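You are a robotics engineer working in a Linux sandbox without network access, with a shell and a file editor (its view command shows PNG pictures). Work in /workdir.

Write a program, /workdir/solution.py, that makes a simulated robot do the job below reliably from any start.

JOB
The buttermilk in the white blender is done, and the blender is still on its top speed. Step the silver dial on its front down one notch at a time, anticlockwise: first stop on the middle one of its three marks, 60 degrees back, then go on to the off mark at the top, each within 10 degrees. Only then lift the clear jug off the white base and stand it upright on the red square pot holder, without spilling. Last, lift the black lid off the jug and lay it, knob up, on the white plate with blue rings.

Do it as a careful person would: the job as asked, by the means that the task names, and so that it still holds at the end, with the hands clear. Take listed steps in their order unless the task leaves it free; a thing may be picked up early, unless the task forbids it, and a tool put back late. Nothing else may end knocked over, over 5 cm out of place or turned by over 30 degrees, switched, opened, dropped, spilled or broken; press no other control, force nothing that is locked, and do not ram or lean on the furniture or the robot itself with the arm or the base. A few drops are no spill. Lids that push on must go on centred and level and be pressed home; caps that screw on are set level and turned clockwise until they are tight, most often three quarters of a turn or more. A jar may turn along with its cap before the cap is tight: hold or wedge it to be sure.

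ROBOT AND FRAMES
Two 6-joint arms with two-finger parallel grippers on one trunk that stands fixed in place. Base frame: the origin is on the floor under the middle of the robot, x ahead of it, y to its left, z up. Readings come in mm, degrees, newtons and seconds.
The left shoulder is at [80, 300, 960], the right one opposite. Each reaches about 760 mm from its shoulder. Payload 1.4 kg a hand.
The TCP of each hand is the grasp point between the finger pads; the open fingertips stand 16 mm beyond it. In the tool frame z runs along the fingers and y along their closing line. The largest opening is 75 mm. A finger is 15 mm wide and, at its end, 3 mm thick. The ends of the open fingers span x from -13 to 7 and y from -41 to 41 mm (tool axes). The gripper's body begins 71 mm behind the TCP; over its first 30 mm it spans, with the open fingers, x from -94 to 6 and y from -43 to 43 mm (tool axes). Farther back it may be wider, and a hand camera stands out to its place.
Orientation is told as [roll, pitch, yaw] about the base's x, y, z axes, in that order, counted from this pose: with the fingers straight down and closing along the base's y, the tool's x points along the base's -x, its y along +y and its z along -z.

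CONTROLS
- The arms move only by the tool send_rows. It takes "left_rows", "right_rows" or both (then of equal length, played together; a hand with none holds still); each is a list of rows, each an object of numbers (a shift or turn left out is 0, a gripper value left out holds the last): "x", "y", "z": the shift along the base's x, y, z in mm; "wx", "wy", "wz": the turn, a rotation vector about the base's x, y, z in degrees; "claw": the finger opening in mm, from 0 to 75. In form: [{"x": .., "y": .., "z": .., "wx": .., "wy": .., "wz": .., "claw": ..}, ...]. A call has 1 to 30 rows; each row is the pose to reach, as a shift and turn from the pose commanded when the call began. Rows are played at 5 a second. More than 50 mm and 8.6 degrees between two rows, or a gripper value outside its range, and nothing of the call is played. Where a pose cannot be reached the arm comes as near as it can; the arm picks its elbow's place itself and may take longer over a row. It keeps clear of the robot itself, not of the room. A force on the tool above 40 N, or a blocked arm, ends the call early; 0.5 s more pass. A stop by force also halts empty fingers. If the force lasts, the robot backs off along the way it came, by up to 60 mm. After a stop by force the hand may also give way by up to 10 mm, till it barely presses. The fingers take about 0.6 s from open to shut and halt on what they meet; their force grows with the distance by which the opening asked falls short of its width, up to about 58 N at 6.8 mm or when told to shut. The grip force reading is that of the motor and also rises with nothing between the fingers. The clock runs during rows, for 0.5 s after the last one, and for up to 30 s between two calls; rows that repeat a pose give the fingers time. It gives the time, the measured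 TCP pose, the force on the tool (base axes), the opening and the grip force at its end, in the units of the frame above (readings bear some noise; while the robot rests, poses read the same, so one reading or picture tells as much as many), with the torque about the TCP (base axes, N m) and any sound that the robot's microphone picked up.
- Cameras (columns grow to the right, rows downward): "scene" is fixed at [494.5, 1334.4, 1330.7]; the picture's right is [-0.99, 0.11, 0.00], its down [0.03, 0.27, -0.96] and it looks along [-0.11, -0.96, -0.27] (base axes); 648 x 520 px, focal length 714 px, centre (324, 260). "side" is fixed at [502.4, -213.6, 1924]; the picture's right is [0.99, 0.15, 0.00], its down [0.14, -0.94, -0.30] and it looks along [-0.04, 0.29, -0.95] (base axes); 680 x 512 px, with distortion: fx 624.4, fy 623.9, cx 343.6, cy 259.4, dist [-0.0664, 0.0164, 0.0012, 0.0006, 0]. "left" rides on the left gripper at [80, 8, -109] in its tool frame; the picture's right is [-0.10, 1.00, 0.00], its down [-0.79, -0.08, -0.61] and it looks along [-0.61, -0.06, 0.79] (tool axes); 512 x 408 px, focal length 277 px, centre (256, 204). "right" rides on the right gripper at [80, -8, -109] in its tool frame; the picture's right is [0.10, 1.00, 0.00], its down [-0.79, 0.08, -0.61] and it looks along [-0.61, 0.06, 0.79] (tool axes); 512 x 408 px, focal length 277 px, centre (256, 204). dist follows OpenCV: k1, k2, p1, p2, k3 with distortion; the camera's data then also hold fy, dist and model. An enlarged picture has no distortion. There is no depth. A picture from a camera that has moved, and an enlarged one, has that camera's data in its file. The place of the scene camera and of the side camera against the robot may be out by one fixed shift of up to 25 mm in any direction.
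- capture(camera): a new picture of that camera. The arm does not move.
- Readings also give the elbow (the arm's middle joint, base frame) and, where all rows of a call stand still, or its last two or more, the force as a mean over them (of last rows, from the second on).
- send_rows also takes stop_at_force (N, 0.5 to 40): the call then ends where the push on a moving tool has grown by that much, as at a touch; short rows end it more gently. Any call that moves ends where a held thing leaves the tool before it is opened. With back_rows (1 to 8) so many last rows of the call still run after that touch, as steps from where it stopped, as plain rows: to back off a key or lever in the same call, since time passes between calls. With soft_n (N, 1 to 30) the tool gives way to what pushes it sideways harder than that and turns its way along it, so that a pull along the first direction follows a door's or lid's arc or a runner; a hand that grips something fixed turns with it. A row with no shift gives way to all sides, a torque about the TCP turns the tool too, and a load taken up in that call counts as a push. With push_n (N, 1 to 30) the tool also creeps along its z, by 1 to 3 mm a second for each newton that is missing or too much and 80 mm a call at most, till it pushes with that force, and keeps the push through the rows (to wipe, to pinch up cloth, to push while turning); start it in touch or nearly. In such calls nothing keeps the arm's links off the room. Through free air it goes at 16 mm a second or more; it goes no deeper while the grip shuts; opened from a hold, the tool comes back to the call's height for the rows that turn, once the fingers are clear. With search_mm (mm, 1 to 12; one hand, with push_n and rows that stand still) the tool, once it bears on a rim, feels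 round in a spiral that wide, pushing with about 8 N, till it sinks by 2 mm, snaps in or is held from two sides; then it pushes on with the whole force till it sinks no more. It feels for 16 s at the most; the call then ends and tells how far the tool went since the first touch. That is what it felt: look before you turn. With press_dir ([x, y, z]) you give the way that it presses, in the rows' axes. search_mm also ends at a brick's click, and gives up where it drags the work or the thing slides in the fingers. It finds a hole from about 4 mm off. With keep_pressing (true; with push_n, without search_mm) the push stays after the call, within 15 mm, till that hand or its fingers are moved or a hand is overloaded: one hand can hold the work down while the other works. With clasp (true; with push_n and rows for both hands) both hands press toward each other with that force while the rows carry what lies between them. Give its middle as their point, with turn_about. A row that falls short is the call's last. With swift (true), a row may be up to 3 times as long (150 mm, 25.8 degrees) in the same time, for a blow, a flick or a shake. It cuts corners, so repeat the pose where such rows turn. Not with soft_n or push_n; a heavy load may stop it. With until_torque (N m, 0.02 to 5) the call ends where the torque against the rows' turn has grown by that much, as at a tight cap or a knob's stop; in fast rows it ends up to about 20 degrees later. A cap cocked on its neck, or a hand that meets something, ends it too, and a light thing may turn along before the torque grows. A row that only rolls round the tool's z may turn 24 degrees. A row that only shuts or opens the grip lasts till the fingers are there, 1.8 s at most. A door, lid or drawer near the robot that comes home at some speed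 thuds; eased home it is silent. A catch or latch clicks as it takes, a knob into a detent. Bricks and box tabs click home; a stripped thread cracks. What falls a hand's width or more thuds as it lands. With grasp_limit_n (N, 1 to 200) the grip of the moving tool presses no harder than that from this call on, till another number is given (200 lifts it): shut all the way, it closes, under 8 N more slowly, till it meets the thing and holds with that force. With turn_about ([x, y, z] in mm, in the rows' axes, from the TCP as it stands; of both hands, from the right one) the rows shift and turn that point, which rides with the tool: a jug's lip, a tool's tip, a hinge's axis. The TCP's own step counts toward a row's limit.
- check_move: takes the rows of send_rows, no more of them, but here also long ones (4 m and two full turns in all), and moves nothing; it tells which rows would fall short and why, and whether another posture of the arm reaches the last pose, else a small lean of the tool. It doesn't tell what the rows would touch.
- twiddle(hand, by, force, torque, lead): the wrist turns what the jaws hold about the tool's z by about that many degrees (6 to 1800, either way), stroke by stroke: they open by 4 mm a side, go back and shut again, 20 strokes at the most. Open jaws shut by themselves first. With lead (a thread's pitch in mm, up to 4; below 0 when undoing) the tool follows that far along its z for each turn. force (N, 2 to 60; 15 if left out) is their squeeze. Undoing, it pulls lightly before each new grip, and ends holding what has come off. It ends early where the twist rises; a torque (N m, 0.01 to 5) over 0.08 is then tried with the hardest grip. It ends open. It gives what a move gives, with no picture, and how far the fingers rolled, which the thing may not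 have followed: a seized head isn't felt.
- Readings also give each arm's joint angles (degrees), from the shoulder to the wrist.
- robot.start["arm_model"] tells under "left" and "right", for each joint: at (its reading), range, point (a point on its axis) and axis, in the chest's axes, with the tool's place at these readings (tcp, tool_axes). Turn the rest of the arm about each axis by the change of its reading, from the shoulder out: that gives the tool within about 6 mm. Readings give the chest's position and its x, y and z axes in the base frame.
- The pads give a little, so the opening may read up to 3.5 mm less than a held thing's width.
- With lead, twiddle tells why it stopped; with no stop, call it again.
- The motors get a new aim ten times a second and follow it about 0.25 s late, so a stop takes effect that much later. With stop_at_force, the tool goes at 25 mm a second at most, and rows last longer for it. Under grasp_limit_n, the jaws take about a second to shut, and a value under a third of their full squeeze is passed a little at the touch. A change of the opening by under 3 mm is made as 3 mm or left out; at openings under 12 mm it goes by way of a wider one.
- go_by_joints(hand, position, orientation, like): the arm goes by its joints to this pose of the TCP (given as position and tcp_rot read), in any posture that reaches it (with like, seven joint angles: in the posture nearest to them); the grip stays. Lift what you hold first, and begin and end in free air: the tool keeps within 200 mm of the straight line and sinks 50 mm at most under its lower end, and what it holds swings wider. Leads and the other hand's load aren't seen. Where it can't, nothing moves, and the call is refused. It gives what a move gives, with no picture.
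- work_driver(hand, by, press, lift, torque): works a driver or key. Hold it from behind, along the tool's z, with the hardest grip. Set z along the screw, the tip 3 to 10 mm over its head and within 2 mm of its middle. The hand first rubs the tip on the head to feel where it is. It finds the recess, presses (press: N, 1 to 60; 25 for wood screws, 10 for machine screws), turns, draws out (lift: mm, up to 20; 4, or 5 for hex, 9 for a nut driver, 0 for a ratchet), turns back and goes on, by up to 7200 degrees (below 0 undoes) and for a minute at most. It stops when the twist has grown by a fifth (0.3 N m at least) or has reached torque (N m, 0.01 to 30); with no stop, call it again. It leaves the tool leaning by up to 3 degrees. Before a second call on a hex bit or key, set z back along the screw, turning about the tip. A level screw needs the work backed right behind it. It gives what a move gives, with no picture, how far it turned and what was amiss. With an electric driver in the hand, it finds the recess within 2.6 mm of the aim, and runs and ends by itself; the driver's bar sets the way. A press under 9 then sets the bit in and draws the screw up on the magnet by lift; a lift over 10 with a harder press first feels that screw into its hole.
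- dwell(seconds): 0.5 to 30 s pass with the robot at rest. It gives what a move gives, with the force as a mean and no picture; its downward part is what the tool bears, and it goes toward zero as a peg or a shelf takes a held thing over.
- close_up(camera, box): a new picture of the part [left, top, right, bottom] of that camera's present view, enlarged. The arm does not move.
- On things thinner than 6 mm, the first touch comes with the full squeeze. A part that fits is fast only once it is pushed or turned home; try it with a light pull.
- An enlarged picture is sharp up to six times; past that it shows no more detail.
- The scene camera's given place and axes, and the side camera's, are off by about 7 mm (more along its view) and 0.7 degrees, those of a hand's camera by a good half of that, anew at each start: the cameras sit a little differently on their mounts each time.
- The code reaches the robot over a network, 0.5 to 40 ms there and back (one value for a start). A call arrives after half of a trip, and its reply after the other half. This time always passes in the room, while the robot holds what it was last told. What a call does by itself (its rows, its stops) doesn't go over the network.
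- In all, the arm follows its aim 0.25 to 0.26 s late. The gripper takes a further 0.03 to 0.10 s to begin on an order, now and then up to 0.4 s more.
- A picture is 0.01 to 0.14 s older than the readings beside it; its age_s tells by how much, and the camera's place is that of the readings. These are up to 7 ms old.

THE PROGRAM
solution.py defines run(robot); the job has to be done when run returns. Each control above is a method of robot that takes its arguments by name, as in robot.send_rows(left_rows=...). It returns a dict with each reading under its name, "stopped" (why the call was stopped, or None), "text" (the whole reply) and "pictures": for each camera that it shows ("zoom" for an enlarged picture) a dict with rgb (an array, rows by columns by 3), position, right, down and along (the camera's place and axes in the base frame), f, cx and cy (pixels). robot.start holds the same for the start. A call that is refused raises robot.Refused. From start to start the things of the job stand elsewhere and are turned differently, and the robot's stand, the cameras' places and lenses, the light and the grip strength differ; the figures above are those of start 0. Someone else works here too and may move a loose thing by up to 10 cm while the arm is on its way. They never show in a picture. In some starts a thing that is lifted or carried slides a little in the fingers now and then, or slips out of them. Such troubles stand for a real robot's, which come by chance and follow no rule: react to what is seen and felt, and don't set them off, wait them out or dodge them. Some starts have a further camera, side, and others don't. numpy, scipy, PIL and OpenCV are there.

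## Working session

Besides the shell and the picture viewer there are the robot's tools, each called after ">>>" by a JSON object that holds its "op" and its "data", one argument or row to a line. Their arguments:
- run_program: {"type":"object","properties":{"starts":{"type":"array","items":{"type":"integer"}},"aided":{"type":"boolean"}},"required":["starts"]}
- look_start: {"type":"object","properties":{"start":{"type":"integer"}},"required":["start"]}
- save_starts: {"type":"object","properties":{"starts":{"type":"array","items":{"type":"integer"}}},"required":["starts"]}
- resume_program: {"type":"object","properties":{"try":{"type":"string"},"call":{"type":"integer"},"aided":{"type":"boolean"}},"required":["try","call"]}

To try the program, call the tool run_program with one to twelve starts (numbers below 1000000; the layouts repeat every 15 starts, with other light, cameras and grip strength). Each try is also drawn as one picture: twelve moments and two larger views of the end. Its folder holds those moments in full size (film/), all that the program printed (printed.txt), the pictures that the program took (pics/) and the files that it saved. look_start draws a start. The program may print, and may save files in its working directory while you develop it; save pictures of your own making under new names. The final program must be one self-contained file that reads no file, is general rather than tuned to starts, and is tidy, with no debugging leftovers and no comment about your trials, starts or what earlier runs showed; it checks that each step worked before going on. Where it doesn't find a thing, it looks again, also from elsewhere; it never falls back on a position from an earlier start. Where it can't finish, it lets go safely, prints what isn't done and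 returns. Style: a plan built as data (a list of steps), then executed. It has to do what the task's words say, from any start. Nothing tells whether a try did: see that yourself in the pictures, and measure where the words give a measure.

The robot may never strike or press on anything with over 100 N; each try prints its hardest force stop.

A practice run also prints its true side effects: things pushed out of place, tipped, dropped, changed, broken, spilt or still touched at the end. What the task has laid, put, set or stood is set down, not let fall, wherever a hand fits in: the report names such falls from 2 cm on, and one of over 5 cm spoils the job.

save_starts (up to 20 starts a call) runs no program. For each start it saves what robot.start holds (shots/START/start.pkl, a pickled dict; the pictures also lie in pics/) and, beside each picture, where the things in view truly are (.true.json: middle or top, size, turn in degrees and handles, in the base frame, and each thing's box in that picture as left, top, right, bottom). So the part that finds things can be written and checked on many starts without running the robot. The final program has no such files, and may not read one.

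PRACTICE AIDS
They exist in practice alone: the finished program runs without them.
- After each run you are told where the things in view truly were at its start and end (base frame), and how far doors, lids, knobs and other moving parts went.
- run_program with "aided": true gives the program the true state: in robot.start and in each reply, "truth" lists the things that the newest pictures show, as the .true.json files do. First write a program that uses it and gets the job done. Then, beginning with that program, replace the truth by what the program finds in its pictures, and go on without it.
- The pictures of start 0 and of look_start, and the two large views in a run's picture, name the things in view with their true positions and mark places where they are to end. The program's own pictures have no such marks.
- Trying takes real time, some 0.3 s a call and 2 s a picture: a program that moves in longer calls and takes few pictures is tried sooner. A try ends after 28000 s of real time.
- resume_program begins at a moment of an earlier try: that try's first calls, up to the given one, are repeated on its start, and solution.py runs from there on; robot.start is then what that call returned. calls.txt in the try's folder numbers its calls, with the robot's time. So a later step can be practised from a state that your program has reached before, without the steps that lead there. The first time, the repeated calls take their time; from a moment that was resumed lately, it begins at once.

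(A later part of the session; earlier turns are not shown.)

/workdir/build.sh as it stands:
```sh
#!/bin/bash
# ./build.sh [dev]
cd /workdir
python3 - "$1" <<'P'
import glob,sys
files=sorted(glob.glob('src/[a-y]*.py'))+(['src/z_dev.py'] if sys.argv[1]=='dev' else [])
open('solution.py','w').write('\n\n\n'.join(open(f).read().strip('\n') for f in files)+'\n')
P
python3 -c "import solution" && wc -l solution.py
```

>>> {"op": "resume_program", "data": {
  "try": "030_start23",
  "call": 39,
  "aided": true
}}

```text
start 23: the program ran to its end; ended at 104 s after 65 calls; force stops 0; side effects: none; picture: runs/031_start23/film.png
truly, at the start (base frame, mm): mixer grinder speed dial middle [577.0, -10.0, 885.0], turned to 120.0 degrees (shut 0.0, open 120.0); blender jug middle [670.0, -35.0, 1053.0], turned -90.0 degrees; pot holder middle [480.0, 150.0, 806.0], turned -90.0 degrees; blender lid middle [670.0, -10.0, 1162.0], turned -90.0 degrees; dinner plate middle [300.0, 396.0, 812.0], turned 1.0 degrees; tongs middle [515.0, 475.0, 815.0], turned -87.0 degrees; chilli middle [450.0, -50.0, 810.0], turned -80.0 degrees; chilli middle [485.0, -50.0, 810.0], turned -88.0 degrees; dish cloth middle [303.0, 47.0, 801.0], its own corners [[224.0, 132.0, 801.0], [219.0, -27.0, 801.0], [378.0, -34.0, 801.0], [383.0, 125.0, 801.0]], 100% lying open; top right drawers drawer middle [441.0, 100.0, 688.0], slid to 0.0 (shut 0.0, open 475.0); chilli middle [520.0, -50.0, 810.0], turned -96.0 degrees; cinnamon jar middle [685.0, 355.0, 923.0], turned 180.0 degrees; lid middle [685.0, 355.0, 957.0], turned 180.0 degrees; oil spoon middle [565.0, 550.0, 807.0], turned 82.0 degrees; paprika jar middle [690.0, 355.0, 1045.0], turned 180.0 degrees; kitchen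 scale tare button middle [694.0, 140.0, 819.0], slid to -0.0 (shut 0.0, open 2.0)
truly, at the end (base frame, mm): mixer grinder speed dial middle [577.0, -10.0, 885.0], turned to 120.0 degrees (shut 0.0, open 120.0); blender jug middle [488.0, 145.0, 913.0], turned -78.0 degrees; pot holder middle [483.0, 157.0, 806.0], turned -89.0 degrees; blender lid middle [481.0, 174.0, 1022.0], turned -83.0 degrees; dinner plate middle [300.0, 396.0, 812.0], turned 1.0 degrees; chilli middle [450.0, -50.0, 810.0], turned -80.0 degrees; chilli middle [485.0, -50.0, 810.0], turned -88.0 degrees; chilli middle [520.0, -50.0, 810.0], turned -96.0 degrees; dish cloth middle [303.0, 47.0, 801.0], its own corners [[224.0, 132.0, 801.0], [219.0, -27.0, 801.0], [378.0, -34.0, 801.0], [383.0, 125.0, 801.0]], 100% lying open; mixer grinder middle [670.0, -10.0, 875.0], turned -90.0 degrees; top right drawers drawer middle [441.0, 100.0, 688.0], slid to 0.0 (shut 0.0, open 475.0); kitchen scale tare button middle [694.0, 140.0, 819.0], slid to -0.0 (shut 0.0, open 2.0); tongs middle [515.0, 475.0, 815.0], turned -87.0 degrees; lid middle [685.0, 355.0, 957.0], turned 180.0 degrees; cinnamon jar middle [685.0, 355.0, 923.0], turned 180.0 degrees; kitchen scale middle [780.0, 195.0, 809.0], turned -90.0 degrees
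truly, parts that move: mixer grinder speed dial turns from 0 (shut) to 120 (open) degrees: 120 at the start, 120 to 120 on the way, 120 at the end; top right drawers drawer slides from 0 (shut) to 475 (open) mm: 0 at the start, 0 to 0 on the way, 0 at the end; kitchen scale tare button slides from 0 (shut) to 2 (open) mm: -0 at the start, -0 to -0 on the way, -0 at the end; mixer grinder drive turns from 0 (shut) to 180 (open) degrees: 139066 at the start, 139066 to 139066 on the way, 139066 at the end
Done.
```

```bash
cd /workdir; python3 jl.py 031 23 39 200 | grep -v "^\[[0-9]*\] p=.*w=1[45]\..*lag \[.\{3,10\}\]$" | cut -c1-200 | head -90
```

```text
Traceback (most recent call last):
  File "/workdir/jl.py", line 6, in <module>
    a=[i for i,l in enumerate(L) if l.startswith('== take_jug')][0] if len(sys.argv)>3 else [i for i,l in enumerate(L) if l.startswith('== lift')][0]
      ~~~~~~~~~~~~~~~~~~~~~~~~~~~~~~~~~~~~~~~~~~~~~~~~~~~~~~~~~~^^^
IndexError: list index out of range
```

View /workdir/runs/031_start23/film.png

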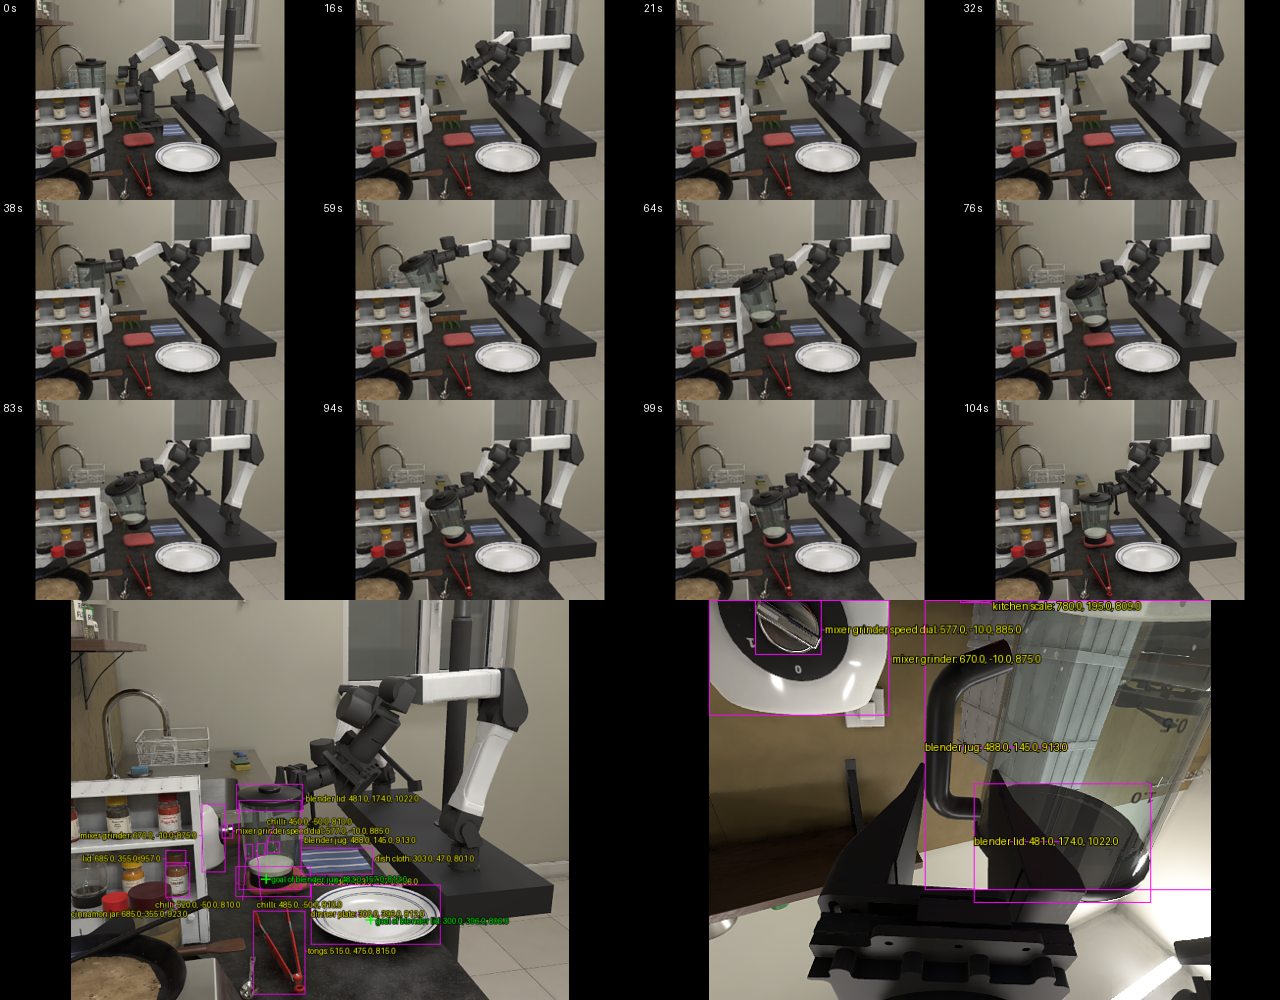

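```bash
cd /workdir; python3 jl.py 031 23 | cut -c1-170 | sed -n '6,200p' | awk 'NR<8 || NR>22' | head -90
```

```text
[37] p=[710.3 -118.1 1107.0] w=33.1 g=10.1 foot=[674.4 -7.2 998. ] lag [-0 2 -7]
[39] pic right TRUE lean [-1. 23.] |23| foot [655. -26. 972.] yaw -20
 fit HELD_JUG 0.22 at [ 687.2 -120.9 1105.4]
 fit HELD_JUG 0.86 at [ 674.6 -136.9 1111.4]
 REHANG lean [-0 40 0. ] |40| place [590 -29 987] tcp in jug [ 31 -92 132] pivot [-90 -0 16]
== carry_over
[40] p=[704.8 -123.8 1117.7] w=14.8 g=55.1 foot=[ 582.4 -34.2 1002.7] lag [ -8 -2 -10]
[54] p=[600.7 98.1 1040.5] w=14.8 g=55.3 foot=[454.1 138.8 926.2] lag [ -8 -6 -13]
[55] p=[599.8 97.6 1025.9] w=14.8 g=55.0 foot=[454.3 139.1 910.5] lag [-8 -6 -4]
[57] pic right TRUE lean [-11. 22.] |25| foot [512. 170. 891.] yaw -1
 fit HELD_JUG 0.93 at [ 572.1 71.4 1035.5]
[58] pic left TRUE lean [-11. 22.] |25| foot [512. 170. 891.] yaw -1
 fit COLLAR 0.46 at [482.9 138.6 940.3]
 fit COLLAR 0.74 at [518.4 169.6 917.2]
 fit COLLAR 0.42 at [ 463.1 119.3 1030.7]
 fit COLLAR 0.75 at [518.4 169.6 917.4]
 fit COLLAR 0.54 at [ 478.7 106.1 1067.7]
 REHANG lean [-9 19 0. ] |21| place [496 154 890] tcp in jug [ 31 -92 132] pivot [-45 -21 -2]
[59] p=[582.5 89.0 989.8] w=14.8 g=55.6 foot=[474.6 141.6 856.5] lag [-11. -12 -31]
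[60] p=[563.9 85.5 996.8] w=14.8 g=55.2 foot=[459.3 140. 861.7] lag [ -7 -6 -18]
[61] p=[544.0 77.2 984.7] w=14.8 g=54.9 foot=[438.4 130.4 849.8] lag [ -8 -9 -22]
[63] pic right TRUE lean [-13. 23.] |26| foot [454. 144. 847.] yaw -1
 fit HELD_JUG 0.95 at [516.3 51.1 994.6]
[64] pic left TRUE lean [-13. 23.] |26| foot [454. 144. 847.] yaw -1
 fit COLLAR 0.73 at [460.3 149.4 875.8]
 fit COLLAR 0.82 at [464.3 146.6 871.6]
 fit COLLAR 0.75 at [460.2 149.4 875.9]
 fit COLLAR 0.64 at [446.1 179.6 902.3]
 fit COLLAR 0.47 at [447.5 117.6 880.4]
 REHANG lean [-9 21 0. ] |23| place [436 132 850] tcp in jug [ 31 -92 132] pivot [-49 -22 -1]
[65] p=[542.7 77.0 993.3] w=14.8 g=55.4 foot=[436.6 133.7 858.6] lag [ -6 -7 -19]
[67] pic right TRUE lean [-12. 23.] |26| foot [455. 145. 856.] yaw -0
 fit HELD_JUG 0.95 at [ 514.8 50.8 1002.7]
[68] pic left TRUE lean [-12. 23.] |26| foot [455. 145. 856.] yaw -0
 fit COLLAR 0.81 at [463.3 148.3 881.2]
 fit COLLAR 0.77 at [464.8 147.3 879.9]
 fit COLLAR 0.75 at [459.4 151.1 885.4]
 fit COLLAR 0.63 at [450.4 171.4 902.6]
 fit COLLAR 0.49 at [444.1 129.2 895.9]
 REHANG lean [-9 20 0. ] |22| place [436 133 858] tcp in jug [ 31 -92 132] pivot [-48 -22 -1]
[69] p=[542.8 76.7 992.3] w=14.8 g=55.1 foot=[437. 132.7 857.7] lag [ -6 -7 -18]
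[71] pic right TRUE lean [-12. 23.] |26| foot [455. 145. 856.] yaw -0
 fit HELD_JUG 0.92 at [ 515. 50.1 1002.5]
[72] pic left TRUE lean [-12. 23.] |26| foot [455. 145. 856.] yaw -0
 fit COLLAR 0.77 at [463.4 148.2 881.2]
 fit COLLAR 0.81 at [462. 149.3 882.8]
 fit COLLAR 0.75 at [458.8 151.4 886. ]
 fit COLLAR 0.50 at [453.1 178. 901.7]
 fit COLLAR 0.47 at [446.1 117.1 886.7]
 REHANG lean [-10. 20. 0.] |22| place [437 131 856] tcp in jug [ 31 -92 132] pivot [-47 -23 -2]
[73] p=[543.1 75.3 991.2] w=14.8 g=55.0 foot=[438. 129.9 855.5] lag [ -7 -7 -17]
[75] pic right TRUE lean [-12. 22.] |25| foot [456. 146. 854.] yaw -1
 fit HELD_JUG 0.94 at [ 515.5 48.6 1001.2]
[76] pic left TRUE lean [-12. 22.] |25| foot [456. 146. 854.] yaw -1
 fit COLLAR 0.75 at [459.4 150.1 883.2]
 fit COLLAR 0.78 at [461.6 148.5 880.9]
 fit COLLAR 0.75 at [459.3 150. 883.2]
 fit COLLAR 0.58 at [472.7 153.6 880.4]
 fit COLLAR 0.51 at [444. 129. 894.2]
 REHANG lean [-9 20 0. ] |22| place [437 130 856. ] tcp in jug [ 31 -92 132] pivot [-48. -23 -2]
[77] p=[548.2 79.7 1004.0] w=14.8 g=54.9 foot=[445. 137.2 868. ] lag [-9. -8. -5]
[78] p=[549.2 80.8 998.9] w=14.8 g=55.2 foot=[446. 138.2 862.9] lag [-8. -7. -2.]
[79] p=[550.5 81.5 994.1] w=14.8 g=55.1 foot=[448.3 139.8 857.7] lag [-5 -5 1]
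[80] p=[550.6 81.8 983.1] w=14.8 g=54.5 foot=[448. 139.7 846.8] lag [-6. -5 -0]
[81] p=[550.0 81.4 975.3] w=14.8 g=54.7 foot=[447.6 139.5 839. ] lag [-6 -5 0]
[82] p=[550.2 81.5 965.9] w=14.8 g=54.6 foot=[447.6 139.5 829.7] lag [-6 -5 -0]
[83] p=[550.7 81.9 956.6] w=14.8 g=55.5 foot=[448.1 139.8 820.3] lag [-5 -5 -1]
[84] p=[550.5 82.1 949.1] w=14.8 g=55.2 foot=[448.1 140.2 812.8] lag [-5 -5. -0. ]
[85] p=[550.6 82.3 941.5] w=14.8 g=54.9 foot=[448.6 140.8 805. ] lag [-5 -4 0]
[86] p=[552.6 83.7 939.9] w=14.8 g=55.2 foot=[452.6 143.9 802.7] lag [-1 -1 7]
[87] p=[553.7 84.9 938.4] w=14.8 g=54.7 foot=[455.9 147.3 800.6] lag [ 1 2 13]
[89] pic right TRUE lean [-9. 19.] |21| foot [474. 162. 807.] yaw -1
 fit HELD_JUG 0.95 at [525.3 57.8 945.4]
[90] pic left TRUE lean [-9. 19.] |21| foot [474. 162. 807.] yaw -1
 fit COLLAR 0.84 at [477.3 166.6 835.2]
 fit COLLAR 0.86 at [479.1 164.8 831.9]
 fit COLLAR 0.86 at [478.4 165.5 833.1]
 fit COLLAR 0.64 at [487.9 160.1 822.5]
 fit COLLAR 0.59 at [473.5 156.7 828.7]
 REHANG lean [-6 17 0. ] |19| place [454 147 805] tcp in jug [ 31 -92 132] pivot [-41 -15 -0]
[91] p=[553.0 86.7 937.3] w=14.8 g=55.1 foot=[453.2 146. 802.8] lag [-1. -1 7]
[92] rows right p=[552.5 88.2 936.7] w=15.2 g=13.1 foot=[453.1 147.7 802. ]
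 REHANG lean [-5. 13 0. ] |14| place [463 154 802] tcp in jug [ 31 -92 132] pivot [-31 -11 -1]
[93] p=[547.9 85.2 935.7] w=15.2 g=12.8 foot=[460.2 154. 801.3] lag [5 6 6]
 REHANG lean [-3 9. 0. ] |10| place [468 155 800] tcp in jug [ 31 -92 132] pivot [-21 -7 -1]
[94] p=[539.5 83.4 934.1] w=15.2 g=13.2 foot=[459.6 152.9 799.3] lag [5 5 4]
 REHANG lean [-1 4 0. ] |5| place [470 157 799] tcp in jug [ 31 -92 132] pivot [-10 -4. -1]
[95] p=[527.8 80.1 931.9] w=15.1 g=12.6 foot=[457.7 153.1 797.5] lag [3 5 2]
[96] rows right p=[527.7 80.1 931.6] w=14.9 g=55.2 foot=[457.6 153.1 797.2]
[98] pic right TRUE lean [-6. 13.] |14| foot [473. 165. 807.] yaw -4
```

```bash
cd /workdir; ./build.sh dev
```

```text
1217 solution.py
```

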